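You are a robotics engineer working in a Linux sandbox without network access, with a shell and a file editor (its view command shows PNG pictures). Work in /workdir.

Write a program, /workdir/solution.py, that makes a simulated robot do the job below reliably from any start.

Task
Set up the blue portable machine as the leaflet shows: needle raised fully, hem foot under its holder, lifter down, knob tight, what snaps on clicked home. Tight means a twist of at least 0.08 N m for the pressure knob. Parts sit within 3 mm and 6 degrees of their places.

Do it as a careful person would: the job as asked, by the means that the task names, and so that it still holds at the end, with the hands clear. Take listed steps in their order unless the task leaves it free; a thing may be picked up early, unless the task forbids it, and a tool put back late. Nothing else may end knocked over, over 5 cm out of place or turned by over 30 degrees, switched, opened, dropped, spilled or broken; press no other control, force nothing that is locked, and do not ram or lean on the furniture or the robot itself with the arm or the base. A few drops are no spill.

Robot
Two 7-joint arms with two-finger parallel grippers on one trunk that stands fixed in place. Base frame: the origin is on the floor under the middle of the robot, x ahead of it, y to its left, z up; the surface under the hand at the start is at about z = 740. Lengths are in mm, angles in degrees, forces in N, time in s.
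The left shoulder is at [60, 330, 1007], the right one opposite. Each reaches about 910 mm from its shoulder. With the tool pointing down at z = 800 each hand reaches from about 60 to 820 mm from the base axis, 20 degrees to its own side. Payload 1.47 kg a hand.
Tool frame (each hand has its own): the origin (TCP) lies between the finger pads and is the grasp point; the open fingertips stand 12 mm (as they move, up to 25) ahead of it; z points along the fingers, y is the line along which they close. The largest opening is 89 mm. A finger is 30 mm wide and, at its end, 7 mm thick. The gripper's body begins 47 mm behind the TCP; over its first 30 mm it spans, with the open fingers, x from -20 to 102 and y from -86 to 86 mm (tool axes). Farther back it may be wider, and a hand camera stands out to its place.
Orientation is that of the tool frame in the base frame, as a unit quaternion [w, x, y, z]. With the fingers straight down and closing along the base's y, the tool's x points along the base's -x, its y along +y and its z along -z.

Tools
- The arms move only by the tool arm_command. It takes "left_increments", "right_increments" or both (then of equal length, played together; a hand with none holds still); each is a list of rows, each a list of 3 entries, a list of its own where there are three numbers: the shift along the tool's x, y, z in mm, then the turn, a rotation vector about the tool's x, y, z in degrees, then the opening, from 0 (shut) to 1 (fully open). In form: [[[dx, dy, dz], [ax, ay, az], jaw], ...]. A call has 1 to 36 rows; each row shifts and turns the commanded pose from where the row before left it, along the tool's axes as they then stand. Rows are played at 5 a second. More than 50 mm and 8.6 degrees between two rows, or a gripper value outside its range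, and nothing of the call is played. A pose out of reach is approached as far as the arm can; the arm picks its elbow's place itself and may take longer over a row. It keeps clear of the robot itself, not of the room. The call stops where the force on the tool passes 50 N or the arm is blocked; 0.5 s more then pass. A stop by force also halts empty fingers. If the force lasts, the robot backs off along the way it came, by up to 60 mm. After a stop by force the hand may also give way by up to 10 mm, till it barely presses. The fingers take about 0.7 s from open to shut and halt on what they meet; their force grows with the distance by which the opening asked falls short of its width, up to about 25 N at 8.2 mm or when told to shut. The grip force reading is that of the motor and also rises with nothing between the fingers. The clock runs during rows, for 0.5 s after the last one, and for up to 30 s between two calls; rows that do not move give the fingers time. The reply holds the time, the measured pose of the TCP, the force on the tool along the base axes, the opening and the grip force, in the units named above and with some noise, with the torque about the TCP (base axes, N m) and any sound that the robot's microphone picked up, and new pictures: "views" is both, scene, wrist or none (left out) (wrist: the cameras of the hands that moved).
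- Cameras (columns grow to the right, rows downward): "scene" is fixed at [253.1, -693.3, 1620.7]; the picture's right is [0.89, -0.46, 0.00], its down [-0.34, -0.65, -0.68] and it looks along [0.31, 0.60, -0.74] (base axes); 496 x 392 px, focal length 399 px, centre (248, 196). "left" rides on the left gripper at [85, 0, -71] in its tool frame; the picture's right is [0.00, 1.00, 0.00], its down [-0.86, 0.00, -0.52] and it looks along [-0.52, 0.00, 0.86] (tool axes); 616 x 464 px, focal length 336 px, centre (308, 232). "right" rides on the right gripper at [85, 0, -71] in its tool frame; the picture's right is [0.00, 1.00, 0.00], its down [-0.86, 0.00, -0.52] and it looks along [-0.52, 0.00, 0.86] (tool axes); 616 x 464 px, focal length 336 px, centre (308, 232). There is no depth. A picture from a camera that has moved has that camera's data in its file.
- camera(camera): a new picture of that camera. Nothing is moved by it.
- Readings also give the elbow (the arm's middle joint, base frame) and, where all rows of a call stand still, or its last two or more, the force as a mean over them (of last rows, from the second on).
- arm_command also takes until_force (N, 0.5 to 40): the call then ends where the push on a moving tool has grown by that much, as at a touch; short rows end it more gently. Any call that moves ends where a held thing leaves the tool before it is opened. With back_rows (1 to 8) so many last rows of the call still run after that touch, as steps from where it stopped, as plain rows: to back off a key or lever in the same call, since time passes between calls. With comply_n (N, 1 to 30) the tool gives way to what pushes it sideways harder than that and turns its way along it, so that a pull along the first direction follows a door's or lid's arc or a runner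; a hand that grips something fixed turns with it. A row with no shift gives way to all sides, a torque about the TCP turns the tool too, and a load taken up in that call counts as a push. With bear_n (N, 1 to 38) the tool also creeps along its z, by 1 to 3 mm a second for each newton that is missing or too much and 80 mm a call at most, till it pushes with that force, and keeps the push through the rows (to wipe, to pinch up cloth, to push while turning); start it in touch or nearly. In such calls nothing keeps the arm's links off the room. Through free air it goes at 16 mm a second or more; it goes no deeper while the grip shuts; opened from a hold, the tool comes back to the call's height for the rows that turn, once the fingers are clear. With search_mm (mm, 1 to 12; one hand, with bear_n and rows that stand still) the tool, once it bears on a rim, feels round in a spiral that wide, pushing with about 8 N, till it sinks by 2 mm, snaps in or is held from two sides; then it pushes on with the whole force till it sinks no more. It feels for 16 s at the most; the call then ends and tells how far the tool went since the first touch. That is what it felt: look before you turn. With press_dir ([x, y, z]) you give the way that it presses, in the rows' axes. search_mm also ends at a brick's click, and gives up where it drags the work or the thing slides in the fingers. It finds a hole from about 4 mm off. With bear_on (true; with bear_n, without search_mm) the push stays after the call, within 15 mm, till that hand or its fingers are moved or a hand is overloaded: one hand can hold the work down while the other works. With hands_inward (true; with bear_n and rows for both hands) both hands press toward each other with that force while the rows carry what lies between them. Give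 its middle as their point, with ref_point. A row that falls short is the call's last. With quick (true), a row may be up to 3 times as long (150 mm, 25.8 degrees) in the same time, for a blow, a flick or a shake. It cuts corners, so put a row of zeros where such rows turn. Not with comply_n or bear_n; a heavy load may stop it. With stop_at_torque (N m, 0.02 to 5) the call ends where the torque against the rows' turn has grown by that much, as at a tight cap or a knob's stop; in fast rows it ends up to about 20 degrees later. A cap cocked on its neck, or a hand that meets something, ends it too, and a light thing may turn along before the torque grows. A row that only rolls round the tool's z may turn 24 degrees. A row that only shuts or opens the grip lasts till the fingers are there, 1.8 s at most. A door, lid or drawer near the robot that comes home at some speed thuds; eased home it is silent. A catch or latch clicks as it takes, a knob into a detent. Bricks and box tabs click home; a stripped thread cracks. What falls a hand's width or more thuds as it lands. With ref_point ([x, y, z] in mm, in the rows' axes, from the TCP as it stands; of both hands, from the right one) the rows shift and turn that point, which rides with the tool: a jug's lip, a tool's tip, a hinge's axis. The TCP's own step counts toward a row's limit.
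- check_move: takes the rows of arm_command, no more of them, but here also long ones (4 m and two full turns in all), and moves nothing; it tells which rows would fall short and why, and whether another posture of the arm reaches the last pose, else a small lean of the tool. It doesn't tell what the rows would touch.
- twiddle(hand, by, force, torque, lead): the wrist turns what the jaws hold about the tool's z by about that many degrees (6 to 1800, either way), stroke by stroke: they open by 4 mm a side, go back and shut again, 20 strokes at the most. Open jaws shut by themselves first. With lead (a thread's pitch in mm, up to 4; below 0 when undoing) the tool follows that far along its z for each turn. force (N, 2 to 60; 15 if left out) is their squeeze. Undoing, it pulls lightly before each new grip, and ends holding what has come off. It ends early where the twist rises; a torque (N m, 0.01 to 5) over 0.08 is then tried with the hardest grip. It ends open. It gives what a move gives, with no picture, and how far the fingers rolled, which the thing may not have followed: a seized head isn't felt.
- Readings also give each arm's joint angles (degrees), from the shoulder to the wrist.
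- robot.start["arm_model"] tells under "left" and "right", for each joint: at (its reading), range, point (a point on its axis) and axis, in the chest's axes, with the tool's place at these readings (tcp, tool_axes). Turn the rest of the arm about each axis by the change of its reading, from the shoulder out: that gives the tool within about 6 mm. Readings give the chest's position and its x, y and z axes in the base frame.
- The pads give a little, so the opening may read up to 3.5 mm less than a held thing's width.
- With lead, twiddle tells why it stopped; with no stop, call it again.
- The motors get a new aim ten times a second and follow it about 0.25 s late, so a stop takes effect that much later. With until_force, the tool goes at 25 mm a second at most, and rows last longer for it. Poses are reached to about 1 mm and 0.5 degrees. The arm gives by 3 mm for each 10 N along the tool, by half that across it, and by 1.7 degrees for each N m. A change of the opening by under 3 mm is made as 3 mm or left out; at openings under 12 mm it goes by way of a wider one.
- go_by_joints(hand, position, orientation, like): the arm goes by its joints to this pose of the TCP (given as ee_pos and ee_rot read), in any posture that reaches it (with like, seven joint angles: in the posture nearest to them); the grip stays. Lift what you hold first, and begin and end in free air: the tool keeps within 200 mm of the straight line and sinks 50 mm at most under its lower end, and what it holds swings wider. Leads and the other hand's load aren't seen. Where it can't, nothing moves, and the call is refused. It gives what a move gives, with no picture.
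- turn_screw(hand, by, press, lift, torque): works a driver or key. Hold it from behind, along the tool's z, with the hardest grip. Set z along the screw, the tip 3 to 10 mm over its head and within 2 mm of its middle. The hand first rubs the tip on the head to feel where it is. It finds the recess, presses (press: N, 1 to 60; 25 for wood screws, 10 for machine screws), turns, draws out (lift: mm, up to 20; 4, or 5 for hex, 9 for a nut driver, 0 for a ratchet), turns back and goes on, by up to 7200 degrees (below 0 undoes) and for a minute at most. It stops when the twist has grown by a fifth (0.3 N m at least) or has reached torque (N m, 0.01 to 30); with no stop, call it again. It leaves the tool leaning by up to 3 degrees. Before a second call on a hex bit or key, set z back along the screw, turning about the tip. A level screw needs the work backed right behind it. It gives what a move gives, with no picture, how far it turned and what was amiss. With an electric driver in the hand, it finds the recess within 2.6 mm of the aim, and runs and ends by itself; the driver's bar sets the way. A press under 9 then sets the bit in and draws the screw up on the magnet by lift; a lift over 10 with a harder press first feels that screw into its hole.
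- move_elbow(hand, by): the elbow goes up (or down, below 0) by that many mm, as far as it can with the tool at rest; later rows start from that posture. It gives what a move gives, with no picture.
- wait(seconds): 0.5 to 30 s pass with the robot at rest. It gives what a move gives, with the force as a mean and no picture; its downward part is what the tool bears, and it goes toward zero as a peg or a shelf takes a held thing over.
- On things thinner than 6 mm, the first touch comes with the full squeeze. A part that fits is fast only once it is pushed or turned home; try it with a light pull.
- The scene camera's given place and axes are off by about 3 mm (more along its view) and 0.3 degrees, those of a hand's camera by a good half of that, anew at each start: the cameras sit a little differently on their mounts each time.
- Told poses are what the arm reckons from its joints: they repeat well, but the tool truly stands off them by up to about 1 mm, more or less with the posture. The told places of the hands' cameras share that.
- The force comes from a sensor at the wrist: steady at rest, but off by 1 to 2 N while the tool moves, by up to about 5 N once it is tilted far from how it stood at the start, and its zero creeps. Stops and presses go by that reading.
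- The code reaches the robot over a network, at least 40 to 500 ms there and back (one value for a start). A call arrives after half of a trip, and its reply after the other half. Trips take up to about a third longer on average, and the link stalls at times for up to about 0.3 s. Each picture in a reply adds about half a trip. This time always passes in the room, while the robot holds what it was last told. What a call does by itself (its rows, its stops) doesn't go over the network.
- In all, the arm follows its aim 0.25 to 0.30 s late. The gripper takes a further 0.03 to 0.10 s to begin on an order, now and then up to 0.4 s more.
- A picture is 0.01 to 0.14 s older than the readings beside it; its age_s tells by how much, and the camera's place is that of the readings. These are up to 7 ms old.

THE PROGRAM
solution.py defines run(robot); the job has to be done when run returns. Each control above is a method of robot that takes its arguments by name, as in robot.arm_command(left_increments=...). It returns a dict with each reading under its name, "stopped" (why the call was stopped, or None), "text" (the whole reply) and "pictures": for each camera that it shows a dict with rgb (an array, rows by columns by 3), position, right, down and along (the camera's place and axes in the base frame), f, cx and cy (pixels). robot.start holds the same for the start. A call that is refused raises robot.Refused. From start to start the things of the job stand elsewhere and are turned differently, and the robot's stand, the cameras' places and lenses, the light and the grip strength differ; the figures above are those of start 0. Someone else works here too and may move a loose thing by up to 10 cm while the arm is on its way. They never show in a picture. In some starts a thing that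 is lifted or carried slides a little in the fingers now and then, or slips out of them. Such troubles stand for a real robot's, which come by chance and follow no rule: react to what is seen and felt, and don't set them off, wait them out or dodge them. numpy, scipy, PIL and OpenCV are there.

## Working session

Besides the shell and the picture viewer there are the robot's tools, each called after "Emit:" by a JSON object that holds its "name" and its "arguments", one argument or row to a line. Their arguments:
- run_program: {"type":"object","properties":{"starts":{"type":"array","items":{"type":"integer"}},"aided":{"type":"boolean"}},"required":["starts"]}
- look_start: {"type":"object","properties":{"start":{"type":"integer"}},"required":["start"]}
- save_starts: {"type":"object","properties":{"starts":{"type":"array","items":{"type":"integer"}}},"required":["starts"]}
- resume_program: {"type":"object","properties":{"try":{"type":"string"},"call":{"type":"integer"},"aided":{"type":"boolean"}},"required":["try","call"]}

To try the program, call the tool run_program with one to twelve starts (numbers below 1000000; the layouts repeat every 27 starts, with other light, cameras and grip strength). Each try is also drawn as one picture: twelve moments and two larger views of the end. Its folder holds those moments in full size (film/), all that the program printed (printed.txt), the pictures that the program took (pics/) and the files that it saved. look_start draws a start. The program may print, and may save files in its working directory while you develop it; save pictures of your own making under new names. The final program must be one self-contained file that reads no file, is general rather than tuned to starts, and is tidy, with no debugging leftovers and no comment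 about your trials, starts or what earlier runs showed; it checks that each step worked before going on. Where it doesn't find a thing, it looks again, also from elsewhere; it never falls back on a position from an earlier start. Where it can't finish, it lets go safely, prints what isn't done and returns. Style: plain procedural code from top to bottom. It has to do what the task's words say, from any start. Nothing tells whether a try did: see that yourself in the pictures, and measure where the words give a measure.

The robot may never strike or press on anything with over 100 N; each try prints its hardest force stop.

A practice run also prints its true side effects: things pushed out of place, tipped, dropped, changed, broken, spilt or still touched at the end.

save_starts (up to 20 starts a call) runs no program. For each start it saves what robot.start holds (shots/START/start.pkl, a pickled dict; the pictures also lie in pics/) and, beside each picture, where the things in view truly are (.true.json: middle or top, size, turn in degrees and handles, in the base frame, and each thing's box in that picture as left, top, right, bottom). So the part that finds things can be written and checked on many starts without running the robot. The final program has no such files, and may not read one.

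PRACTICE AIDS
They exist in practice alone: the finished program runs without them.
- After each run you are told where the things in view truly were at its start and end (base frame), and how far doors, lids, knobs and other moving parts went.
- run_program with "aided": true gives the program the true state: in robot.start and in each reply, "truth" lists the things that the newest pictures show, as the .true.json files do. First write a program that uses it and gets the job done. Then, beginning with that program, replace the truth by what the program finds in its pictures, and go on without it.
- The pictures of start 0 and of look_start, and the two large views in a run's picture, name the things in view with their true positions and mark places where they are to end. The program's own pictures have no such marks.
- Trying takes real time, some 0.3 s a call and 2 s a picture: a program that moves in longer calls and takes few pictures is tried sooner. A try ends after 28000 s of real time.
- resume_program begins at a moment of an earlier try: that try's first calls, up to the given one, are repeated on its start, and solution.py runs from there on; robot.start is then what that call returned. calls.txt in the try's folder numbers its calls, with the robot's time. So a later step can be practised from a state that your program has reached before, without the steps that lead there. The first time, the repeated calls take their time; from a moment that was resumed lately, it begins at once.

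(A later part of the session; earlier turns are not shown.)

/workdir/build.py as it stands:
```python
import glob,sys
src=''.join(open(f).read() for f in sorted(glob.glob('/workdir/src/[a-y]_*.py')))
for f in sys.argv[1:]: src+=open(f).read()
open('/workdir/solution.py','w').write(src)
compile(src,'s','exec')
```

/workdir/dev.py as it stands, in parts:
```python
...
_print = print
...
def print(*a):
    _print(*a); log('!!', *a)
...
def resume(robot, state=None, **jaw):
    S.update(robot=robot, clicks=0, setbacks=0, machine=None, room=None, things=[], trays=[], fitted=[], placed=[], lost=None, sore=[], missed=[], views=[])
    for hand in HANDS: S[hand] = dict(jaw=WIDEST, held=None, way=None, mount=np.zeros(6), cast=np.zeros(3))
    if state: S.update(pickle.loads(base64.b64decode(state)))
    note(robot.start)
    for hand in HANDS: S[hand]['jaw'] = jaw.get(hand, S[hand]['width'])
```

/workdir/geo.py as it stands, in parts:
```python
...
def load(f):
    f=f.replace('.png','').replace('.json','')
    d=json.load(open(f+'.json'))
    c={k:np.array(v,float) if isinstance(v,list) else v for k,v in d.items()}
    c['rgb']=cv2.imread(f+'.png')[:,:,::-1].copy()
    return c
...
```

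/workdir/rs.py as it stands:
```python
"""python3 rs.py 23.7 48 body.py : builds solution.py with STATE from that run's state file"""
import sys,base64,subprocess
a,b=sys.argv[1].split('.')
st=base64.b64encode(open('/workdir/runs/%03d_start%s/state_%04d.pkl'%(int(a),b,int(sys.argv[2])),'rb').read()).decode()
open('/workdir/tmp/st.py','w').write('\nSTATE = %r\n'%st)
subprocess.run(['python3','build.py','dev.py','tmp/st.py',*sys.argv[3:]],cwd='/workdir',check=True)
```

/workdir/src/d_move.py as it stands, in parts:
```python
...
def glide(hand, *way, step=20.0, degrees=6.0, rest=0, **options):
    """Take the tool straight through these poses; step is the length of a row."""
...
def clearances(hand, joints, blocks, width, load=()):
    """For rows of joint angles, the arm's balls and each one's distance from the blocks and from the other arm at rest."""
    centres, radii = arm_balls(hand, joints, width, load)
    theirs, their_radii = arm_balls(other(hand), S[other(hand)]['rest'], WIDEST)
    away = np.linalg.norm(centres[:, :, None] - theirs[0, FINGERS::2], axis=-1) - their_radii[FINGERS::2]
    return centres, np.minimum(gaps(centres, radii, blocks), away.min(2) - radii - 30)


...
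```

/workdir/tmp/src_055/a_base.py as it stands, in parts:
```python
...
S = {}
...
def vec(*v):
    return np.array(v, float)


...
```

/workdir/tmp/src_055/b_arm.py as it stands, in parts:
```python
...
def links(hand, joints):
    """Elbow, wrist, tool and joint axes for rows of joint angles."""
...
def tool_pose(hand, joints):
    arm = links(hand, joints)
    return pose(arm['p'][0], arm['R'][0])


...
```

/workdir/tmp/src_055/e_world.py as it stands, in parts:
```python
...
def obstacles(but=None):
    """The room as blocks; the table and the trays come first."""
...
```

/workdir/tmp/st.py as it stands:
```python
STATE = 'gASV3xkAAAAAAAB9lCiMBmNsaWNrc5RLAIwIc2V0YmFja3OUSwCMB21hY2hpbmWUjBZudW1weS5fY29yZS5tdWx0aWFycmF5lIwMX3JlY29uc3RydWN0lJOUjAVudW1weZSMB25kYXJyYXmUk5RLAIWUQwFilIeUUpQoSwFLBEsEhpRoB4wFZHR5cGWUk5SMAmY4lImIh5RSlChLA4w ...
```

```bash
cd /workdir && sed -n 1,130p src/b_arm.py; grep -h -A1 "refused \[" runs/057_start8[0-3]/log.txt | cut -c1-200 | head -60
```

```text
# ---------------------------------------------------------------- the arms' geometry

LOW = vec(-175, -116, -175, -3, -175, -95, -175)
HIGH = vec(175, 118, 175, 181, 175, 178, 175)
SHOULDER = {'left': vec(60, 330, 1007), 'right': vec(60, -330, 1007)}
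SENSE = {'left': vec(-1, 1, -1, 1, -1, 1, -1), 'right': np.ones(7)}
UPPER, FORE, PALM = vec(52.5, 0, 293), vec(-77.5, 0, 342.5), vec(-76, 0, 246.8)
FLIP = np.diag([-1.0, -1.0, 1.0])
WIDEST = 88.7
FOREARM = np.array([(0, 0, 58), (0, 55, 46), (60, 62, 38), (115, 40, 42), (160, 10, 54), (220, 0, 60), (290, 0, 78)])
FINGERS, ARM = 14, 10
NEVER = 1000


def spin(axis, angles):
    i, j = (0, 1) if axis == 'z' else (2, 0)
    R = np.zeros(np.shape(angles) + (3, 3)) + np.eye(3)
    R[..., i, i] = R[..., j, j] = np.cos(angles)
    R[..., j, i] = np.sin(angles)
    R[..., i, j] = -np.sin(angles)
    return R


def links(hand, joints):
    """Elbow, wrist, tool and joint axes for rows of joint angles."""
    a = np.radians(np.atleast_2d(joints) * SENSE[hand])
    R, axes, frames = np.eye(3), [], []
    for k, axis in enumerate('zyzyzyz'):
        R = R @ spin(axis, a[:, k])
        frames.append(R)
        axes.append(R[:, :, 2 if axis == 'z' else 1] * SENSE[hand][k])
    elbow = SHOULDER[hand] + frames[2] @ UPPER
    wrist = elbow + frames[3] @ FORE
    tcp = wrist + frames[5] @ PALM
    pivots = [SHOULDER[hand] + 0 * tcp] * 3 + [elbow, wrist, wrist, tcp]
    return dict(elbow=elbow, wrist=wrist, p=tcp, R=R @ FLIP, axes=np.stack(axes, 1), pivots=np.stack(pivots, 1))


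def tool_pose(hand, joints):
    arm = links(hand, joints)
    return pose(arm['p'][0], arm['R'][0])


def postures(hand, T, step=4.0):
    """Rows of joint angles that put the tool at T, one for each angle of the last joint and each branch."""
    last = np.arange(-170, 171, step)
    R6 = T[:3, :3] @ FLIP @ spin('z', -np.radians(last * SENSE[hand][6]))
    span = T[:3, 3] - R6 @ PALM - SHOULDER[hand]
    d = np.linalg.norm(span, axis=1, keepdims=True)
    u, la, lb = span / d, np.linalg.norm(UPPER), np.linalg.norm(FORE)
    out = []
    with np.errstate(invalid='ignore', divide='ignore'):
        a4 = np.arccos((d[:, 0] ** 2 - la ** 2 - lb ** 2) / (2 * la * lb))
        a4 += np.arctan2(UPPER[0], UPPER[2]) - np.arctan2(FORE[0], FORE[2])
        local = (spin('y', -a4) @ UPPER + FORE) / d
        ux, uz = np.sum(u * R6[:, :, 0], 1), np.sum(u * R6[:, :, 2], 1)
        for bend in (1, -1):
            a6 = np.arctan2(-ux, uz) + bend * np.arccos(local[:, 2] / np.hypot(ux, uz))
            R5 = R6 @ spin('y', -a6)
            v = np.einsum('nij,ni->nj', R5, u) * np.sign(local[:, :1])
            a5 = -np.arctan2(v[:, 1], v[:, 0])
            R3 = R5 @ spin('z', -a5) @ spin('y', -a4)
            for s in (1, -1):
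                a1, a3 = np.arctan2(s * R3[:, 1, 2], s * R3[:, 0, 2]), np.arctan2(s * R3[:, 2, 1], -s * R3[:, 2, 0])
                q = np.degrees(np.c_[a1, s * np.arccos(R3[:, 2, 2]), a3, a4, a5, a6]) * SENSE[hand][:6]
                out.append(np.c_[wrap(q), last])
        q = np.vstack(out)
        return q[np.all((q > LOW) & (q < HIGH), 1)]


def between(A, B, step, degrees):
    """Poses along the straight way from A to B, with B and without A."""
    rv = rotvec(A[:3, :3].T @ B[:3, :3])
    d = B[:3, 3] - A[:3, 3]
    n = int(max(np.linalg.norm(d) / step, np.linalg.norm(rv) / degrees)) + 1
    return [shifted(A @ nudge(np.r_[0, 0, 0, rv * k / n]), d * k / n) for k in range(1, n + 1)]


def follow(hand, joints, T):
    """The least change of the joints that takes the tool to a nearby pose, and what it then misses by."""
    for _ in range(3):
        arm = links(hand, joints)
        miss = np.c_[T[:3, 3] - arm['p'], 200 * np.radians(rotvec(T[:3, :3] @ arm['R'].transpose(0, 2, 1)))]
        J = np.concatenate([np.cross(arm['axes'], arm['p'][:, None] - arm['pivots']), 200 * arm['axes']], 2)
        step = J @ np.linalg.solve(J.transpose(0, 2, 1) @ J + 4 * np.eye(6), miss[..., None])
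        joints = joints + np.clip(np.degrees(step[..., 0]), -25, 25)
    return joints, np.linalg.norm(miss, axis=1)


def tip_depth(width):
    """How far the fingertips stand ahead of the tool's origin at this opening."""
    return np.sqrt(55.0 ** 2 - (width / 2 - 8.9) ** 2) - 30.0


def hand_balls(width):
    """The hand as balls (x, y, z, radius) in the tool's frame; the first ones are the fingers."""
    w, tip = width / 2, tip_depth(width)
    half = [(x, w + 4, tip - 4, 4) for x in (-11, 0, 11)]
    half += [(x, w + 6, tip - z, 6) for x in (-9, 9) for z in (14, 26)]
    half += [(x, w + 10, tip - 42, 11) for x in (-7, 7)]
    half += [(0, w + 26, tip - 56, 17), (0, w + 30, tip - 72, 17), (0, 28, -75, 29), (0, 18, -115, 39)]
    balls = [(x, s * y, z, r) for x, y, z, r in half for s in (1, -1)]
    balls += [(-42, y, z, 17) for y in (-18, 18) for z in (-93, -112)]
    return np.array(balls + [(87, 0, -81, 24), (58, 0, -108, 18), (0, 0, -160, 44), (0, 0, -205, 48), (0, 0, -245, 52)])


def arm_balls(hand, joints, width, load=()):
    """Centres of the balls of hand, load and arm for rows of joint angles, and their radii."""
    arm = links(hand, joints)
    tool = np.vstack([np.reshape(load, (-1, 4)), hand_balls(width)])
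    centres = [np.einsum('nij,kj->nki', arm['R'], tool[:, :3]) + arm['p'][:, None]]
    forward, bulge = arm['axes'][:, 4] * SENSE[hand][4], arm['axes'][:, 5] * np.sign(SHOULDER[hand][1])
    centres += [(arm['wrist'] - back * forward + aside * bulge)[:, None] for back, aside, _ in FOREARM] + [arm['elbow'][:, None]]
    return np.concatenate(centres, 1), np.r_[tool[:, 3], FOREARM[:, 2], 92]


def block(T, x0, x1, y0, y1, z0, z1):
    return inv(T @ flat((x0 + x1) / 2, (y0 + y1) / 2, (z0 + z1) / 2)), vec(x1 - x0, y1 - y0, z1 - z0) / 2


def gaps(centres, radii, blocks):
    """Each ball's distance from the nearest block."""
    gap = np.full(centres.shape[:-1], 500.0)
    for back, half in blocks:
        d = np.abs(at(back, centres)) - half
        gap = np.minimum(gap, np.linalg.norm(np.maximum(d, 0), axis=-1) + np.minimum(d.max(-1), 0))
    return gap - radii


   refused [40.0, 10.0, -29.0, 138.0, 51.0, 14.0, 48.0] [41.0, -2.0, -16.0, 154.0, 69.0, -15.0, 2.0] it found no way there; nothing moved
  #105 t191 l [488.9 265.6 860.6] F [ 0.3 -0.1 -0.4] tz 0.00 w 6.0  
--
   refused [42.0, -3.0, -4.0, 151.0, 82.0, -24.0, -51.0] [42.0, -9.0, -8.0, 141.0, 37.0, -1.0, -23.0] it found no way there; nothing moved
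  #437 t837 r [ 531.8  -66.1 1016.2] F [ 0.  -0.7 -0.1] tz -0.01 w 5.3  
--
   refused [39.0, -5.0, -5.0, 152.0, 84.0, -25.0, -53.0] [43.0, -12.0, -15.0, 142.0, 51.0, 2.0, -46.0] it found no way there; nothing moved
  #482 t916 r [ 543.8 -127.4 1010.9] F [-0.2 -0.2 -0.2] tz 0.00 w 5.3  
--
   refused [2.0, 41.0, -20.0, 88.0, -109.0, -30.0, 98.0] [-3.0, 23.0, -5.0, 103.0, -85.0, -5.0, 64.0] it found no way there; nothing moved
  #427 t738 r [ 750.4 -336.2  982. ] F [-0.1  0.5  0.1] tz -0.02 w 5.2  
   refused [16.0, 28.0, -31.0, 95.0, -104.0, -15.0, 92.0] [-9.0, 5.0, 9.0, 118.0, -61.0, 19.0, 30.0] it found no way there; nothing moved
  #428 t740 r [ 683.3 -341.7 1032.9] F [-0.1  0.5  0.1] tz -0.02 w 5.2  
--
   refused [37.0, 30.0, -51.0, 93.0, -88.0, -23.0, 86.0] [24.0, 18.0, -21.0, 105.0, -45.0, -4.0, 44.0] it found no way there; nothing moved
  #431 t745 r [ 760.8 -205.2 1079.5] F [-0.1  0.6  0.1] tz -0.02 w 5.2  
--
   refused [16.0, 3.0, -9.0, 153.0, 66.0, -23.0, -35.0] [18.0, -1.0, -3.0, 139.0, 34.0, 1.0, -5.0] it found no way there; nothing moved
  #520 t866 r [ 595.8 -234.1  951.4] F [-1.1 -0.3 -0.5] tz -0.04 w 28.8  
--
   refused [-48.0, 24.0, 18.0, 132.0, -89.0, -24.0, 39.0] [-35.0, 17.0, 19.0, 124.0, -50.0, -4.0, 12.0] it found no way there; nothing moved
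  #563 t927 r [ 668.5 -427.8  920.2] F [-0.4  0.  -0.1] tz -0.02 w 30.0  
--
   refused [36.0, 6.0, -6.0, 150.0, 93.0, -34.0, -41.0] [37.0, -2.0, -3.0, 144.0, 61.0, -11.0, -13.0] it found no way there; nothing moved
  #516 t856 r [ 537.2 -143.1  935.8] F [-0.3  0.1 -0.2] tz -0.01 w 28.8  
   refused [37.0, -2.0, -3.0, 142.0, 70.0, -10.0, -21.0] [37.0, -9.0, -0.0, 138.0, 29.0, 13.0, 14.0] it found no way there; nothing moved
  #517 t859 r [ 497.6  -21.9 1006.1] F [-0.4  0.   0. ] tz -0.00 w 28.8  
--
   refused [32.0, -9.0, -39.0, 157.0, 48.0, 12.0, -36.0] [27.0, -7.0, -24.0, 156.0, 39.0, -12.0, -3.0] it found no way there; nothing moved
  #782 t1234 l [520.9 380.9 898.9] F [-0.9  0.7  0.5] tz 0.06 w 14.4  
--
   refused [48.0, 16.0, -12.0, 122.0, 51.0, 16.0, 35.0] [56.0, 19.0, -6.0, 126.0, 71.0, -15.0, -2.0] it found no way there; nothing moved
  #105 t205 l [523.1 -27.3 887.3] F [ 0.2 -0.9 -0.2] tz 0.01 w 5.9  
   refused [65.0, 18.0, -16.0, 130.0, 52.0, -14.0, 18.0] [65.0, 22.0, 1.0, 129.0, 92.0, -46.0, -38.0] it found no way there; nothing moved
  #106 t208 l [451.4  18.4 894. ] F [ 0.1 -0.6 -0.3] tz 0.00 w 5.9  
--
   refused [16.0, -2.0, -8.0, 125.0, 136.0, -29.0, -115.0] [14.0, -5.0, -2.0, 124.0, 91.0, -10.0, -77.0] it found no way there; nothing moved
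  #641 t1255 r [ 636.  -333.7 1088.7] F [ 0.9 -0.5  0.6] tz 0.02 w 14.4  
   refused [27.0, -4.0, -15.0, 120.0, 105.0, -11.0, -92.0] [12.0, -7.0, 3.0, 123.0, 47.0, 9.0, -40.0] it found no way there; nothing moved
  #642 t1259 r [ 646.3 -202.4 1137.5] F [1.  0.3 0.4] tz 0.02 w 14.4  
--
   refused [92.0, -19.0, -46.0, 142.0, 80.0, -33.0, -122.0] [64.0, -16.0, -28.0, 135.0, 54.0, -12.0, -82.0] it found no way there; nothing moved
  #645 t1266 r [ 565.4  -96.7 1126.6] F [1.1 0.3 0.1] tz 0.02 w 14.4  
   refused [93.0, -21.0, -49.0, 128.0, 81.0, -21.0, -114.0] [37.0, -13.0, -10.0, 128.0, 28.0, 8.0, -42.0] it found no way there; nothing moved
  #646 t1268 r [ 582.4  -87.1 1145.4] F [0.9 0.3 0. ] tz 0.03 w 14.4  
--
   refused [126.0, -31.0, -75.0, 105.0, 114.0, -34.0, -145.0] [97.0, -25.0, -54.0, 109.0, 86.0, -19.0, -109.0] it found no way there; nothing moved
  #648 t1273 r [ 616.6 -134.4 1278.4] F [1.1 0.1 0.1] tz 0.01 w 14.4  
```

```bash
cd /workdir && cat tmp/r.sh; cat > tmp/t70.py <<'EOF'
import pickle
st=pickle.load(open('/workdir/runs/057_start75/state_0101.pkl','rb'))
S.update(st)
print(S['room'].round(1))
for q in ([9,-24,7,145,-89,-10,68],[15,-17,-4,141,-128,-34,104],[22,-48,30,148,79,17,-50],[5,-14,41,143,59,-8,-43]):
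    a=links('left',np.array(q,float)); print(q,'elbow',a['elbow'].round(),'wrist',a['wrist'].round(),'p',a['p'].round())
    c,g=clearances('left',np.array([q],float),obstacles(),73); print(g[0,-10:].round())
EOF
tmp/r.sh tmp/t70.py; tail -12 runs/058_start75/calls.txt; grep -n "#24[0-9]\|#25[0-9]" runs/058_start75/log.txt | tail -3 | cut -c1-400
```

```text
#!/bin/bash
cd /workdir && python3 -c "import sys; sys.path.insert(0,'/workdir'); sys.argv=sys.argv[1:]; exec(open(sys.argv[0]).read())" "$@"
419 814.8 s go_by_joints
420 816.8 s arm_command
421 819.4 s arm_command
422 821.1 s go_by_joints
423 823.1 s arm_command
424 825.5 s arm_command
425 826.9 s go_by_joints
426 828.0 s go_by_joints
427 829.5 s go_by_joints
428 830.9 s go_by_joints
429 832.3 s go_by_joints
430 834.5 s arm_command
324:  #242 t831 l [ 508.   176.8 1073.9] F [0.4 0.  0. ] tz -0.02 w 72.9  
325:  #243 t832 l [ 475.5   97.6 1060.1] F [ 0.2  0.2 -0.5] tz -0.03 w 72.9  
327:  #244 t834 l [ 442.9   78.1 1034.2] F [ 0.5 -0.3  0.2] tz -0.02 w 72.9  the left forearm leant on something, up to 44 N | stopped in row 5 (left hand): the arm was blocked (forearm on something outside)Traceback (most recent call last):
  File "<string>", line 1, in <module>
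    import sys; sys.path.insert(0,'/workdir'); sys.argv=sys.argv[1:]; exec(open(sys.argv[0]).read())
                                                                      ~~~~^^^^^^^^^^^^^^^^^^^^^^^^^^
  File "<string>", line 3, in <module>
NameError: name 'S' is not defined
```

```bash
cd /workdir && head -5 tmp/t22.py; sed -i '1i exec("".join(open(f).read() for f in sorted(__import__("glob").glob("/workdir/src/[a-y]_*.py"))))' tmp/t70.py; sed -i 's/^S.update(st)/S.update(st); S["right"]["rest"]=S["right"].get("rest")/' tmp/t70.py; tmp/r.sh tmp/t70.py; sed -n 325,330p runs/058_start75/log.txt | cut -c1-600
```

```text
exec(open('tmp/footpics.py').read())
import sys
ims=[]
for a in sys.argv[2:]:
    r,k=a.split(':'); p=pic(r,int(k)); ims.append(show(p,[],r=None,s=float(sys.argv[1]),text=a))
[[  1.    0.    0.  591.8]
 [  0.    1.    0.  -13.9]
 [  0.    0.    1.  740. ]
 [  0.    0.    0.    1. ]]
[9, -24, 7, 145, -89, -10, 68] elbow [[ -12.  335. 1296.]] wrist [[ 311.  252. 1185.]] p [[ 472.   91. 1062.]]
[323. 305. 228. 249. 246. 228. 202. 182. 150. 111.]
[15, -17, -4, 141, -128, -34, 104] elbow [[  27.  343. 1303.]] wrist [[ 347.  277. 1175.]] p [[379. 105. 985.]]
[274. 248. 203. 252. 255. 227. 187. 164. 133. 103.]
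[22, -48, 30, 148, 79, 17, -50] elbow [[-124.  376. 1237.]] wrist [[ 135.  138. 1229.]] p [[ 334.  -16. 1171.]]
[339. 320. 342. 324. 292. 267. 245. 209. 149.  70.]
[5, -14, 41, 143, 59, -8, -43] elbow [[  25.  299. 1301.]] wrist [[ 260.  101. 1130.]] p [[ 487.   30. 1030.]]
[284. 319. 308. 314. 320. 309. 302. 278. 229. 148.]
  #243 t832 l [ 475.5   97.6 1060.1] F [ 0.2  0.2 -0.5] tz -0.03 w 72.9  
   refused [9.0, -24.0, 7.0, 145.0, -89.0, -10.0, 68.0] [15.0, -17.0, -4.0, 141.0, -128.0, -34.0, 104.0] it found no way there; nothing moved
  #244 t834 l [ 442.9   78.1 1034.2] F [ 0.5 -0.3  0.2] tz -0.02 w 72.9  the left forearm leant on something, up to 44 N | stopped in row 5 (left hand): the arm was blocked (forearm on something outside)
begin_at a place to look from 1.0s stopped in row 5 (left hand): the arm was blocked (forearm on something outside); the commanded pose is now the measured one
!! Traceback (most recent call last):
  File "solution.py", line 598, in take_leg
```

```bash
cd /workdir && cat > x20.py <<'EOF'
def run(robot):
    try:
        resume(robot, STATE)
        hand = 'left'
        S[hand]['jaw'] = 0
        print('start', S[hand]['joints'], robot.start['left_elbow'])
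        last, joints = S[hand]['joints'], vec(15, -17, -4, 141, -128, -34, 104)
        for q in np.linspace(last, joints, 10)[1:]:
            reply = glide(hand, tool_pose(hand, q))
            print(S[hand]['joints'], reply['left_elbow'], links(hand, S[hand]['joints'])['wrist'].round(), reply['stopped'], 'leant' in reply['text'])
            if reply['stopped']:
                break
    except Exception:
        print(traceback.format_exc())
    _print('\n' * 2000)
EOF
python3 rs.py 57.75 101 x20.py
```

```text
(no output)
```

Emit:
{"name": "resume_program", "arguments": {
  "try": "runs/058_start75",
  "call": 429
}}

```text
start 75: the program ran to its end; ended at 838 s after 9 calls; force stops 0; side effects: none; picture: runs/059_start75/film.png
truly, at the start (base frame, mm): bobbin case middle [549.0, 283.0, 750.0], turned -88.0 degrees; wound bobbin middle [541.0, 213.0, 750.0], turned -88.0 degrees; bed extension middle [468.0, -54.0, 765.0], turned 156.0 degrees; rolled hem foot middle [474.0, 282.0, 758.0], turned -88.0 degrees; spool felt middle [523.0, -367.0, 754.0], turned -107.0 degrees; cotton reel middle [643.0, -404.0, 765.0], turned -107.0 degrees; spool felt middle [505.0, -430.0, 754.0], turned -107.0 degrees; cotton reel middle [624.0, -466.0, 765.0], turned -107.0 degrees; hook cover middle [666.0, 339.0, 757.0], turned -32.0 degrees; unwound bobbin middle [481.0, 211.0, 750.0], turned -88.0 degrees; pressure knob middle [594.0, 197.0, 752.0], turned -88.0 degrees; spool post middle [700.0, -421.0, 784.0], turned -107.0 degrees; spool cap middle [583.0, -385.0, 751.0], turned -107.0 degrees; spool post middle [686.0, -469.0, 784.0], turned -107.0 degrees; spool cap middle [564.0, -448.0, 751.0], turned -107.0 degrees; foot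 lifter middle [611.0, -77.0, 890.0], turned to 0.1 degrees (shut 0.0, open 50.0)
truly, at the end (base frame, mm): bobbin case middle [593.0, -14.0, 785.0], turned -112.0 degrees; wound bobbin middle [592.0, -15.0, 788.0], turned -139.0 degrees; bed extension middle [468.0, -51.0, 765.0], turned 160.0 degrees; rolled hem foot middle [474.0, 282.0, 758.0], turned -88.0 degrees; spool felt middle [523.0, -367.0, 754.0], turned -107.0 degrees; cotton reel middle [643.0, -404.0, 765.0], turned -107.0 degrees; spool felt middle [505.0, -430.0, 754.0], turned -107.0 degrees; cotton reel middle [624.0, -466.0, 765.0], turned -107.0 degrees; hook cover middle [376.0, -160.0, 746.0], turned -128.0 degrees; unwound bobbin middle [481.0, 211.0, 750.0], turned -88.0 degrees; pressure knob middle [594.0, 197.0, 752.0], turned -88.0 degrees; spool post middle [700.0, -421.0, 784.0], turned -107.0 degrees; spool cap middle [583.0, -385.0, 751.0], turned -107.0 degrees; spool post middle [686.0, -469.0, 784.0], turned -107.0 degrees; spool cap middle [564.0, -448.0, 751.0], turned -107.0 degrees; balance wheel middle [648.0, -289.0, 926.0], turned to -0.0 degrees (shut 0.0, open 200.0)
truly, parts that move: foot lifter turns from 0 (shut) to 50 (open) degrees: 0.1 at the start, 0.1 to 0.3 on the way, 0.3 at the end; foot holder slides from 0 (shut) to 9 (open) mm: 0.1 at the start, 0.1 to 0.1 on the way, 0.1 at the end; balance wheel turns from 0 (shut) to 200 (open) degrees: -0 at the start, -0 to -0 on the way, -0 at the end
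-103.4  -26.9   81.8] [3.1, 322.2, 1299.0] [[ 327.  271. 1174.]] None False
[  -0.4  -19.9   10.8  143.7 -107.7  -30.    85.6] [8.9, 320.0, 1300.0] [[ 332.  272. 1172.]] None False
[  -1.9  -19.6   11.4  143.7 -111.5  -32.6   89.4] [10.1, 318.2, 1299.9] [[ 334.  276. 1171.]] None False
[  -3.6  -18.6   12.5  142.7 -116.1  -35.6   93.5] [16.0, 316.0, 1301.1] [[ 340.  278. 1171.]] None False
[  -5.   -18.1   12.6  143.  -119.6  -38.5   95.8] [18.9, 314.8, 1301.0] [[ 342.  284. 1167.]] None False
```

```bash
cd /workdir && cat src/h_find.py; grep -n "lid\|cover" src/g_parts.py
```

```text
# ---------------------------------------------------------------- finding things

SURE = 0.55


def likeness(tones, colours):
    """How well tones (red and blue over green, and brightness, as logarithms) match any of the named colours, 0 to 1."""
    ranges = [np.reshape(COLOURS[colour], (2, 3)) for colour in colours.split()]
    return np.max([np.exp(-np.sum(((tones - middle) / spread) ** 4, -1)) for middle, spread in ranges], 0)


def coloured(pic, points, colour, unseen=0.0):
    """The share of those points in view that have the colour; it tends to unseen where few of them are in view."""
    seen = shows(pic, points)
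    missing = max(0, 0.3 * len(seen) - seen.sum())
    return (np.sum(likeness(sample(pic['tone'], project(pic, points)), colour) * seen) + unseen * missing) / (seen.sum() + missing)


def glitter(pic, T):
    """How busy with mirror images a foot at T is in the calmest of its thirds, 0 to 1."""
    points = np.array([[(x + k, y, 2) for k in range(8) for y in np.linspace(*span, 10)]
                       for x, span in ((-10, (-2, 4)), (0, (-5, 6)), (9, (-5, 6)))])
    shades = [sample(pic['tone'], project(pic, at(T, points + 1.5 * d)))[..., 2] for d in (X, -X, Y, -Y)]
    return np.mean(np.tanh(np.ptp(shades, axis=0) / 0.4) * shows(pic, at(T, points)), 1).min()


def colour_match(pic, kind, T, deck):
    """How well the colours on a part at T, and on the table around it as far as that shows, are what they should be; a sole is smooth."""
    if deck and kind in FEET:
        return np.clip(3.3 * glitter(pic, T) - 1.3, 0, 1)
    patches = [(at(T, p[:, :3]), colour) for p, colour in PARTS[kind]['patches'] if not (deck and 'wood' in colour)]
    rough = np.abs(np.diff(sample(pic['tone'], project(pic, at(T, SOLE)))[..., 2], 2)).mean() if kind == 'sole' else 0
    return np.clip(1.15 - 5 * rough, 0, 1) * np.prod([min(1.0, 0.1 + 1.4 * coloured(pic, p, colour, 0.5 * ('wood' in colour))) for p, colour in patches])


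def in_sight(points, eye, shape):
    """Which points the round bodies of a part do not hide from the eye; all in the part's frame."""
    sight, seen = eye - points, np.ones(len(points), bool)
    for r, low, high in shape['drums']:
        for z in np.linspace(low, high, 4 + int(high - low) // 3):
            s = (z - points[:, 2]) / sight[:, 2]
            seen &= (s < 1e-3) | (np.linalg.norm(points[:, :2] + s[:, None] * sight[:, :2], axis=1) > r + 0.2)
    return seen


def edges_seen(shape, T, pic):
    """The edges of a thing at pose T that the thing itself does not hide from the camera."""
    model, eye = shape['edges'], at(inv(T), pic['T'][:3, 3])
    p = model[:, :3]
    seen = in_sight(p, eye, shape)
    if not p[:, 2].all():
        wall = np.sum(np.cross(model[:, 3:], Z) * (eye - p), 1) > 0
        seen = np.where(p[:, 2] == 0, wall, ~wall | (p[:, 2] != shape['level']))
    return model[seen]


def fit_part(pics, shape, T, spread, reaches=(4, 2.5, 1.5)):
    """The pose near T that fits the pictures, and how well; spread is in the part's axes, mm and degrees."""
    models = [edges_seen(shape, T, pic) for pic in pics]
    x, share = fit_edges(pics, lambda x: [placed(T @ nudge(x), m) for m in models], spread, reaches)
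    return T @ nudge(x), share


def spots(pic, edges, z, yaws, centre, half):
    """The level poses (at height z, within half of centre) at which most of these edges lie on the picture's."""
    cell = max(0.5, np.linalg.norm(vec(*centre[:2], z) - pic['T'][:3, 3]) / pic['f'], np.abs(edges[:, :2]).max() / 45)
    n = int(np.linalg.norm(edges[:, :2], axis=1).max() / cell) + 3
    k = np.arange(-int(half / cell) - n, int(half / cell) + n + 1) * cell
    grid = np.stack(np.broadcast_arrays(centre[0] + k[:, None], centre[1] + k[None, :], z), -1)
    image = np.log(cv2.GaussianBlur(sample(pic['soft'], project(pic, grid)), (0, 0), 0.8) + 20)
    gx, gy = np.gradient(image, axis=(0, 1))
    weight = cv2.erode(shows(pic, grid).astype(np.uint8), np.ones((3, 3), np.uint8)) / (np.sum(gx ** 2 + gy ** 2, -1) + 0.004)
    field = [(f * weight).astype(np.float32) for f in (np.sum(gy ** 2 - gx ** 2, -1), -2 * np.sum(gx * gy, -1))]
    best, turned = np.full(weight.shape, -1.0), np.zeros(weight.shape)
    for yaw in yaws:
        e = placed(flat(0, 0, 0, yaw), edges)
        kernels = np.zeros((2, 2 * n + 1, 2 * n + 1), np.float32)
        i, j = (np.round(e[:, :2] / cell).astype(int) + n).T
        for kernel, value in zip(kernels, (e[:, 3] ** 2 - e[:, 4] ** 2, 2 * e[:, 3] * e[:, 4])):
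            np.add.at(kernel, (i, j), value / len(e))
        score = sum(cv2.filter2D(f, -1, kernel, borderType=cv2.BORDER_CONSTANT) for f, kernel in zip(field, kernels))
        turned[score > best] = yaw
        best = np.maximum(best, score)
    i, j = np.nonzero((best >= cv2.dilate(best, np.ones((7, 7), np.uint8))) & (best > 0.12))
    return [flat(*grid[i[m], j[m]], turned[i[m], j[m]]) for m in np.argsort(-best[i, j])[:80]]


def flips(kind):
    return (0, 180) if kind in ('cover', 'extension') else (0,)


def on_deck(kind, T, deck):
    """Whether T lies within the deck's bounds; the feed slots look much like a foot, and the cover's recess like a lid."""
    x, y, _ = at(inv(S['machine']), T[:3, 3])
    lookalike = deck == BED and (kind == 'lid' or np.hypot(x - 46, y) < 13)
    return DECKS[deck][0] < x < DECKS[deck][1] and DECKS[deck][2] < y < DECKS[deck][3] and not lookalike


def candidates(pic, kind, centre, half, deck):
    """Where a part of this kind may stand in the picture, as pairs of score and pose; plain shapes, which fit many things, score less."""
    shape, out = PARTS[kind], []
    main = shape['edges'][np.abs(shape['edges'][:, 2] - shape['level']) < 1.9]
    lean = 8 if kind in COVERS else 0.1
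    places = spots(pic, main, TABLE + (deck or shape['stands'][0]) + shape['level'], shape['yaws'], centre, half)
    places = [P @ flat(0, 0, -shape['level'], yaw) for P in places if on_deck(kind, P, deck) for yaw in flips(kind)]
    places = [t['T'] for t in S['things'] if t['kind'] == kind and t['deck'] == deck and t['score'] > 0.7 and tilt_of(t['T']) > 5] + places
    for T in [T for T in places if colour_match(pic, kind, T, deck) > 0.2][:8]:
        T, share = fit_part([pic], shape, T, (3, 3, 1 if deck else 5, lean, lean, 0.01 if kind in ROUND else 5), (5, 3, 2, 1.5))
        support = edge_support(pic, placed(T, edges_seen(shape, T, pic)))
        plain = dict(knob=0.8, lid=np.interp(tilt_of(T), (2, 5), (0.6, 0.85))).get(kind, 1)
        out.append((np.sqrt(support * share) * colour_match(pic, kind, T, deck) * plain, T))
    return out


def radius(kind):
    return PARTS[kind]['size'][:2].max()


def apart(A, B):
    return np.linalg.norm(A[:2, 3] - B[:2, 3])


def thread(pic, kind, T):
    """How red and how yellow the side of a bobbin or reel is, where it faces the camera."""
    r, _, height = PARTS[kind]['size']
    toward = np.degrees(np.arctan2(*(pic['T'][:2, 3] - T[:2, 3])[::-1]))
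    points = np.vstack([arc(T[:3, 3] + k * height * Z, r - 1.2, 9, toward - 45, toward + 45)[:, :3] for k in (0.15, 0.3, 0.45)])
    return {colour: coloured(pic, points, colour) for colour in ('red', 'yellow')}


def masked(pic, T, boxes):
    """The picture with these boxes, given in the frame T, masked."""
    pic = dict(pic, hidden=pic['hidden'].copy())
    for box in boxes:
        corners = at(T, corners_of(*box))
        edges = np.linspace(corners[:, None], corners[None], 30).reshape(-1, 3)
        front = edges[at(inv(pic['T']), edges)[:, 2] > 15]
        if len(front):
            veil(pic, front)
    return pic


def in_the_open(pic, deck=0):
    """The picture with the leaflet masked, and all of the machine that stands higher than the deck."""
    for kind, T in S['fitted']:
        pic = masked(pic, S['machine'] @ T, [box for box in PARTS[kind]['boxes'] if T[2, 3] + box[5] > deck + 1])
    return masked(masked(pic, S['machine'], [box for box in BODY if box[5] > deck]), S['machine'] @ LEAFLET[0], LEAFLET[1:])


def expected(kind, T):
    """What speaks for a part of this kind at T because one was seen there before."""
    return max((0.2 if t['score'] > 0.8 else 0.05 for t in S['things'] if t['kind'] == kind and apart(t['T'], T) < 5), default=0)


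def notice(pic, kinds, centre, half, deck=0):
    """Bring the list of loose things up to date with these kinds around the centre, on the table also the round ones; gives those seen."""
    pic, found, kept = in_the_open(pic, deck), [], []
    kinds = [kind for kind in PARTS if (kind in kinds or (kind in ROUND and not deck)) and (kind not in OVERTURNED or S['lost'] is not None)]
    seen = [(score, kind, T) for kind in kinds for score, T in candidates(pic, kind, centre, half, deck)]
    for score, kind, T in sorted(seen, key=lambda candidate: -candidate[0] - expected(*candidate[1:])):
        if score > 0.42 and all(apart(T, t['T']) > 0.7 * max(radius(kind), radius(t['kind'])) for t in found):
            found.append(dict(kind=kind, T=T, deck=deck, score=score, checked=False, **thread(pic, kind, T)))
    for old in S['things']:
        same = [t for t in found if t['kind'] == old['kind'] and apart(t['T'], old['T']) < 12]
        for t in same:
            t.update({key: max(t[key], old[key]) for key in ('red', 'yellow', 'score', 'checked')})
        near = np.linalg.norm(old['T'][:3, 3] - pic['T'][:3, 3]) < (260 if old['score'] > SURE else 480)
        near = near and old['deck'] == deck and np.abs(old['T'][:2, 3] - centre[:2]).max() < half
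        gone = near and old['kind'] in kinds and shows(pic, at(old['T'], PARTS[old['kind']]['edges'][:, :3])).mean() > 0.8
        if not same and not gone:
            kept.append(old)
    S['things'] = found + kept
    for t in [] if deck else found:
        spot = vec(*t['T'][:2, 3], TABLE)
        if coloured(pic, spot + ring(radius(t['kind']) + 8, 0)[:, :3], 'wood') < 0.3 and all(np.linalg.norm(spot - p) > 30 for p in S['trays']):
            S['trays'].append(spot)
    return found


def seen_at(pic, shape, T, z):
    """The level pose at height z that looks like T in the picture."""
    top = on_level(pic, project(pic, at(T, shape['level'] * Z)), z + shape['level'])
    return flat(*top[:2], z, yaw_of(T))


def locate(pics, kind, T, deck):
    """The exact pose of a loose part near T, from pictures taken close by, and how well it fits."""
    shape, pics, floor = PARTS[kind], [in_the_open(pic, deck) for pic in pics], TABLE + deck
    twist = 0.01 if kind in ROUND else 4
    if kind in COVERS:
        level = [seen_at(pics[0], shape, T, floor + z) for z in (0, 6, 12)]
        guesses = level + [level[1] @ nudge(vec(0, 0, 2, a, b, 0)) for a, b in ((12, 0), (-12, 0), (0, 16), (0, -16))]
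        fits = [fit_part(pics, shape, G @ flat(0, 0, 0, yaw), (4, 4, 6, 10, 10, 4), (8, 5, 3, 1.5)) for G in guesses for yaw in flips(kind)]
        T, share = max(fits, key=lambda fit: fit[1])
        if tilt_of(T) > 3 or T[2, 3] > floor + 3:
            return T, share
    T, share = fit_part(pics, shape, flat(*T[:3, 3], yaw_of(T)), (3, 3, 5, 0.01, 0.01, twist), (7, 4, 2.5, 1.5))
    around = arc(vec(*T[:2, 3], TABLE), radius(kind) + 8, 40)[:, :3]
    stands = [0] if deck or max(coloured(pic, around, 'wood') for pic in pics) > 0.7 else shape['stands']
    fits = [fit_part(pics, shape, seen_at(pics[0], shape, T, floor + z), (3, 3, 0.01, 0.01, 0.01, twist)) for z in stands]
    Q, best = fits[np.argmax([fit[1] - (0.1 if len(pics) > 1 else 0.4) * k for k, fit in enumerate(fits)])]
    return (T, share) if len(pics) > 1 and share > best + 0.1 and abs(T[2, 3] - Q[2, 3]) > 4 else (Q, best)


def marks_seen(pic, M):
    """The edges of the machine at pose M, and of the parts on it, as far as those parts do not hide them."""
    eye, marks = at(inv(M), pic['T'][:3, 3]), MARKS
    for kind, T in S['fitted']:
        if kind == 'cover':
            marks = marks[np.any(np.abs(marks[:, :2]) > (25, 37), 1) | (marks[:, 2] > TOP - 1)]
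        marks = marks[in_sight(at(inv(T), marks[:, :3]), at(inv(T), eye), PARTS[kind])]
        marks = np.vstack([marks, placed(T, edges_seen(PARTS[kind], M @ T, pic))])
    return marks


def machine_in(pic):
    """The middle of the largest blue patch, and the machine's pose if its top shows whole; None for what is not seen."""
    mask = cv2.morphologyEx((likeness(pic['tone'], 'blue') > 0.4).astype(np.uint8), cv2.MORPH_OPEN, np.ones((5, 5), np.uint8))
    count, labels, stats, _ = cv2.connectedComponentsWithStats(mask)
    large = [k for k in range(1, count) if stats[k, 4] > 1500]
    if not large:
        return None, None
    points = on_level(pic, np.argwhere(np.isin(labels, large))[::7, ::-1], TABLE + TOP)[:, :2]
    (x, y), (a, b), yaw = cv2.minAreaRect(points.astype(np.float32))
    if not 255 < max(a, b) < 330:
        return vec(x, y), None
    M = flat(x, y, TABLE, (yaw + 90 * (a > b) + 90) % 180 - 90) @ flat(min(a, b) / 2 - 92.3, 108, 0)
    edges = marks_seen(pic, M)
    edges = edges[edges[:, 2] > TOP - 1]
    guesses = [M @ flat(dx, dy, 0, dyaw) for dx in range(-9, 10, 3) for dy in range(-15, 16, 3) for dyaw in (-2, 0, 2)]
    M = guesses[np.argmax(edge_support(pic, np.array([placed(G, edges) for G in guesses]), 2.0))]
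    x, share = fit_edges([pic], lambda x: [placed(M @ flat(*x), edges)], (4, 4, 0.01, 2), (6, 4, 2.5, 1.5))
    return points.mean(0), M @ flat(*x) if share > 0.45 else None
7:# stands: the heights over the table at which the part may stand in its tray. A sole is the foot, and a lid the cover, lying upside down.
60:    'cover': flat_part(
64:    'lid': flat_part(PLATE, 3, [(rectangle(-19, 19, -31, 31, 3), 'grey')] + AROUND_PLATE, [(-24.3, 24.3, -36.5, 36.5, 0, 3)], (5,), range(0, 180, 6)),
75:FEET, COVERS, OVERTURNED = ['foot', 'sole'], ['cover', 'lid'], ['sole', 'lid']
```

```bash
cd /workdir && cat src/i_look.py; cat src/g_parts.py
```

```text
# ---------------------------------------------------------------- looking around

AROUND = [(-40, 270, 340), (0, -390, 340), (-190, -20, 340), (200, 0, 470), (200, -260, 470),
          (-210, 270, 340), (-210, -320, 340), (60, 400, 340), (130, -480, 340), (-120, -560, 340)]
ON_MACHINE = [(10, 10, 210, BED), (10, -140, 230, BED), (55, -50, 230, TOP), (55, -170, 230, TOP), (30, 75, 230, 12)]


def bearing(hand, point):
    return np.degrees(np.arctan2(*(point - SHOULDER[hand])[1::-1]))


def ahead(T):
    """The level direction in which a leaning tool points."""
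    return unit((T[:3, 0] + T[:3, 2]) * (1, 1, 0))


def lean_of(T):
    return 180 - tilt_of(T)


def view_pose(target, distance, R):
    """The tool's pose, with these axes, at which its camera looks at the target from that distance."""
    camera = pose(R=R) @ MOUNT
    return pose(target - camera[:3, 2] * distance - camera[:3, 3], R)


def look_at(target, distance, leans=(31, 40), hands=HANDS):
    options = [dict(hand=hand, way=[view_pose(target, distance + more, aim(heading, lean))], width=S[hand]['width'], margin=12,
                    cost=0.5 * abs(heading) + more + 3 * abs(lean - leans[0]) + 0.1 * np.linalg.norm(target - SHOULDER[hand]),
                    **({} if S[hand]['held'] else dict(gape=WIDEST)))
               for hand in hands for lean in leans for heading in range(-75, 76, 15) for more in (0, 70)]
    return look(begin_at(options, 'a place to look from')['hand'])


def calibrate(hand):
    for shift in (0 * X, -50 * X, 60 * Z, 80 * X):
        go(hand, shifted(here(hand), shift))
        pic = look(hand)
        mount = mount_error(pic)
        if mount is not None:
            S[hand].update(mount=mount, cast=colour_cast(pic))
            return
    raise Trouble('the %s camera does not show its own fingers clearly' % hand)


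def begin(robot):
    S.update(robot=robot, clicks=0, setbacks=0, machine=None, room=None, things=[], trays=[], fitted=[], placed=[], lost=None, sore=[], missed=[], views=[])
    for hand in HANDS:
        S[hand] = dict(jaw=WIDEST, held=None, way=None, mount=np.zeros(6), cast=np.zeros(3))
    note(robot.start)
    for hand in HANDS:
        S[hand]['rest'] = S[hand]['joints']
    for hand in HANDS:
        rest = pose((440, 0.95 * SHOULDER[hand][1], 1130), aim(0, 31))
        S[hand]['rest'] = best_posture(hand, [rest], obstacles())[0]
        park(hand)
        calibrate(hand)
        park(hand)


def find_machine():
    """Look down on the table till the machine's top shows whole; gives that picture."""
    for y in (30, 250, -250):
        target = vec(590, y, TABLE)
        for distance in (500, 540, 470):
            pic = look_at(target, distance)
            middle, M = machine_in(pic)
            if M is not None:
                S.update(machine=M, room=pose(M[:3, 3]) if S['room'] is None else S['room'])
                return pic
            if middle is None:
                break
            target = vec(middle[0] - 30, middle[1], TABLE)
    raise Trouble('the blue machine is not to be seen')


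def glance(target, distance, leans, kinds, reach, deck):
    """Note the loose things of these kinds within reach of a target; gives the picture, or None if there is no way to take it."""
    try:
        pic = look_at(target, distance, leans)
    except Trouble as trouble:
        print('A view is left out:', trouble)
        return None
    notice(pic, kinds, target, reach, deck)
    return pic


def survey(x, y, distance, deck=0, kinds=PARTS):
    """Look for loose things around a point of the machine's frame."""
    leans = (52, 60) if deck == BED else (40, 31, 48) if x > 150 else (31, 40)
    return glance(at(S['machine'], (x, y, deck)), distance, leans, kinds if deck else PARTS, 230, deck)


def thread_of(thing):
    return max(('red', 'yellow'), key=thing.get) if max(thing['red'], thing['yellow']) > 0.15 else None


def seek(step):
    """The known things that may be the step's part; till there is one, looks around, first where a part was last lost."""
    views = [(*view, 0) for view in AROUND] + ON_MACHINE
    if S['lost'] is not None:
        views = sorted(views + [(*S['lost'][:2], 300, 0)], key=lambda view: np.linalg.norm(S['lost'][:2] - view[:2]))
    views += [(x + 40, y + 50, distance - 60, 0) for x, y, distance in AROUND]
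    while True:
        things = [thing for thing in S['things'] if thing['kind'] in step['kinds']]
        fitting = [thing for thing in things if thread_of(thing) == step.get('thread', thread_of(thing))]
        unsure = [thing for thing in things if not (thread_of(thing) or thing['checked'])]
        if any(thing['score'] > SURE or len(views) <= len(AROUND) for thing in fitting):
            return fitting
        if unsure:
            unsure[0]['checked'] = True
            glance(unsure[0]['T'][:3, 3], 200, (62, 0) if 'thread' in step else (31, 48), step['kinds'], 130, unsure[0]['deck'])
        elif views:
            survey(*views.pop(0), step['kinds'])
        else:
            raise Trouble('the %s is not to be seen' % step['name'])


def find_marks(pic, centre, least=0.4):
    """Correct the machine's pose by what the picture shows of it around a point of its frame."""
    M = flat(*S['machine'][:2, 3], TABLE, yaw_of(S['machine']))
    marks = marks_seen(pic, M)
    marks = marks[np.all(np.abs(marks[:, :3] - centre) < (75, 75, 90), 1)]
    if centre[2] < TOP - 20:
        pic = masked(pic, M, BODY[:1])
        marks = marks[(marks[:, 2] > 25) | (centre[1] > 45)]

    def model(x):
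        return placed(M @ pose(centre) @ flat(*x) @ pose(-centre), marks)

    grid = [vec(x, y, 0, 0) for x in np.arange(-6, 6.1, 0.75) for y in np.arange(-6, 6.1, 0.75)]
    support = edge_support(pic, np.array([model(x) for x in grid])) - 0.006 * np.linalg.norm(grid, axis=1)
    x, share = fit_edges([pic], lambda x: [model(x)], (3, 3, 0.6, 0.4), (3, 2, 1.5), grid[np.argmax(support)])
    if share < least:
        raise Moved('the machine does not show where it stood')
    S['machine'] = M @ pose(centre) @ flat(*x) @ pose(-centre)
    return x, share


# ---------------------------------------------------------------- what the parts look like
# Each part's frame lies on its underside, turned as the machine's frame when the part is in its place.
# edges: what shows from above; level: the height of the main ones; drums: (radius, from, to) of round bodies;
# patches: points on and around the part with the colours that they may have; size: half length, half width, height;
# stands: the heights over the table at which the part may stand in its tray. A sole is the foot, and a lid the cover, lying upside down.

COLOURS = dict(white=(0.07, -0.13, 0.65, 0.17, 0.17, 0.55), pale=(0.09, -0.15, 0.5, 0.17, 0.19, 0.6),
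               cream=(0.11, -0.2, 0.3, 0.1, 0.11, 0.8),
               grey=(0.05, -0.09, -0.25, 0.13, 0.15, 0.65), dark=(0.08, -0.14, -0.8, 0.22, 0.22, 0.9),
               dim=(0, -0.1, -1.2, 0.8, 0.8, 1.7), metal=(0.08, -0.12, 0.4, 0.25, 0.28, 1.1),
               green=(-0.6, -0.58, -0.5, 0.35, 0.3, 0.8), mint=(-0.36, -0.15, -0.3, 0.28, 0.15, 1.1),
               blue=(-0.27, 0.14, 0.0, 0.24, 0.16, 1.0), wood=(0.3, -0.41, -0.3, 0.16, 0.18, 1.0),
               red=(1.1, -0.1, -0.5, 0.6, 0.4, 1.3), yellow=(0.3, -1.3, -0.3, 0.3, 0.65, 1.3))


def ring(r, z):
    return arc(vec(0, 0, z), r, int(12 + 2.4 * r))


def round_part(rims, drums, patches, tray, stands=(4,)):
    size = np.max(drums, 0)[[0, 0, 2]]
    patches = [(ring(r, z), colour) for r, z, colour in patches] + [(ring(size[0] + 6, 0), tray + ' wood')]
    return dict(edges=np.vstack([ring(*rim) for rim in rims]), level=rims[0][1], drums=drums, patches=patches,
                size=size, boxes=[(-r, r, -r, r, low, high) for r, low, high in drums], stands=stands, yaws=[0])


def flat_part(edges, level, patches, boxes, stands, yaws):
    return dict(edges=np.vstack(edges), level=level, drums=[], patches=patches,
                size=np.max(boxes, 0)[1::2], boxes=boxes, stands=stands, yaws=yaws)


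RIB = -22.9
FOOT_OUTLINE = [(17.6, 7.9), (0, 8.2), (-5.2, 7.9), (-10.1, 6.5), (-12.5, 4.8), (-12.4, 1.4), (-17.6, 1.4), (-17.7, -2.6),
                (-11, -2.8), (-3.4, -3.6), (-1.2, -6.4), (17.6, -6.6)]
FOOT_BARS = np.array([(-2.2, y, 1.2) for y in (-2, -1, 0, 1, 2)] + [(18.4, y, 1.9) for y in (-5.5, -4.5, 5, 6, 7)])
PLATE = [rectangle(-24.3, 24.3, -36.5, 36.5, z) for z in (3, 0)]
AROUND_PLATE = [(side, 'mint wood') for side in np.array_split(rectangle(-30, 30, -42, 42, 2), 4)]
SOLE = np.array([[(x, y, 4.5) for x in np.arange(0.5, 15, 1.5)] for y in (-4, -2, 0, 2)])
PARTS = {
    'case': round_part([(16.15, 13), (12.25, 13)], [(16.15, 0, 13)], [(14, 13, 'dark')], 'mint'),
    'bobbin': round_part([(10.3, 11.5), (2.85, 11.5)], [(10.3, 0, 11.5)], [(6.8, 11.5, 'white'), (0.6, 11.5, 'dim')], 'mint'),
    'knob': round_part([(11, 16), (12.85, 13.8)], [(12.85, 0, 13.8), (11, 0, 16)], [(8, 16, 'metal'), (1, 16, 'metal')], 'mint'),
    'post': round_part([(7.9, 13), (2.55, 74.3)], [(7.9, 10, 13), (2.9, 0, 74)],
                       [(5.5, 13, 'pale'), (0.5, 45, 'pale grey'), (0.5, 73, 'pale')], 'grey', (7,)),
    'felt': round_part([(14.9, 5), (3.3, 5)], [(14.9, 0, 5)], [(10, 5, 'green')], 'grey', (12, 4)),
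    'reel': round_part([(15, 42), (4.3, 42)], [(15, 0, 42)], [(12, 42, 'white'), (7, 42, 'white')], 'grey'),
    'cap': round_part([(15.6, 4), (6.9, 14), (3, 14)], [(15.6, 0, 4), (6.9, 0, 14)], [(12, 4, 'dark'), (5, 14, 'dark')], 'grey'),
    'foot': flat_part(
        [outline([(x, y, 1.2) for x, y in FOOT_OUTLINE], 1.2), line((19, -6.3, 2.6), (19, 7.7, 2.6), 12), rectangle(-3.2, -1.1, -3.3, 3.4, 1.2, 1)], 1.2,
        [(rectangle(2, 15, -3, 6, 2), 'metal'), (line((-5, -1, 2), (-15, -0.5, 2)), 'metal')]
        + [(line(a, b), 'mint wood') for a, b in (((-18, 13, 0), (22, 13, 0)), ((-18, -11, 0), (22, -11, 0)), ((24, -8, 2), (24, 10, 2)))],
        [(-18, 19, -6.6, 8, 0, 5)], (16, 4), range(0, 360, 8)),
    'sole': flat_part(
        [outline([(x, -y, 4.5) for x, y in FOOT_OUTLINE], 1.2), rectangle(-3.2, -1.1, -3.4, 3.3, 4.5, 1)], 4.5,
        [(SOLE.reshape(-1, 3), 'metal dark red'), (line((-5, 1, 4.5), (-15, 0.5, 4.5)), 'metal dark red')]
        + [(line(a, b), 'mint wood') for a, b in (((-18, -13, 2), (22, -13, 2)), ((-18, 11, 2), (22, 11, 2)), ((24, -10, 4), (24, 8, 4)))],
        [(-18, 19, -8, 6.6, 0, 5)], (4,), range(0, 360, 8)),
    'cover': flat_part(
        PLATE + [rectangle(-12.6, 12.6, RIB - 2.6, RIB + 2.6, 12, 2)], 3,
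        [(rectangle(-19, 19, -12, 31, 3), 'grey'), (rectangle(-20, 20, -33, -14, 3), 'grey')] + AROUND_PLATE,
        [(-24.3, 24.3, -36.5, 36.5, 0, 3), (-12.6, 12.6, RIB - 2.6, RIB + 2.6, 3, 12)], (0,), range(0, 180, 6)),
    'lid': flat_part(PLATE, 3, [(rectangle(-19, 19, -31, 31, 3), 'grey')] + AROUND_PLATE, [(-24.3, 24.3, -36.5, 36.5, 0, 3)], (5,), range(0, 180, 6)),
    'extension': flat_part(
        [line((-64.4, -28.3, 49.3), (64.4, -28.3, 49.3), 36), line((-45.4, 28.3, 49.3), (45.4, 28.3, 49.3), 26)]
        + [line((x, -28.3, 49.3), (x, 9.3, 49.3), 12) for x in (-64.4, 64.4)]
        + [arc(vec(x, 9.3, 49.3), 19, 9, a, a + 90) for x, a in ((45.4, 0), (-45.4, 90))], 49.3,
        [(rectangle(-55, 55, -20, 18, 50, 8), 'white'), (rectangle(-30, 30, -5, 5, 50, 8), 'white cream'),
         (rectangle(-80, 80, -44, 44, 25, 8), 'mint wood')],
        [(-65, 65, -28.5, 28.5, 0, 50)], (0,), range(0, 180, 4)),
}
PARTS['post']['held'] = dict(edges=np.vstack([ring(2.55, 74.3), arc(13 * Z, 7.9, 140), arc(13 * Z, 2.5, 20)]), drums=[(2.2, 13, 74)])
ROUND = [kind for kind in PARTS if PARTS[kind]['drums']]
FEET, COVERS, OVERTURNED = ['foot', 'sole'], ['cover', 'lid'], ['sole', 'lid']
```

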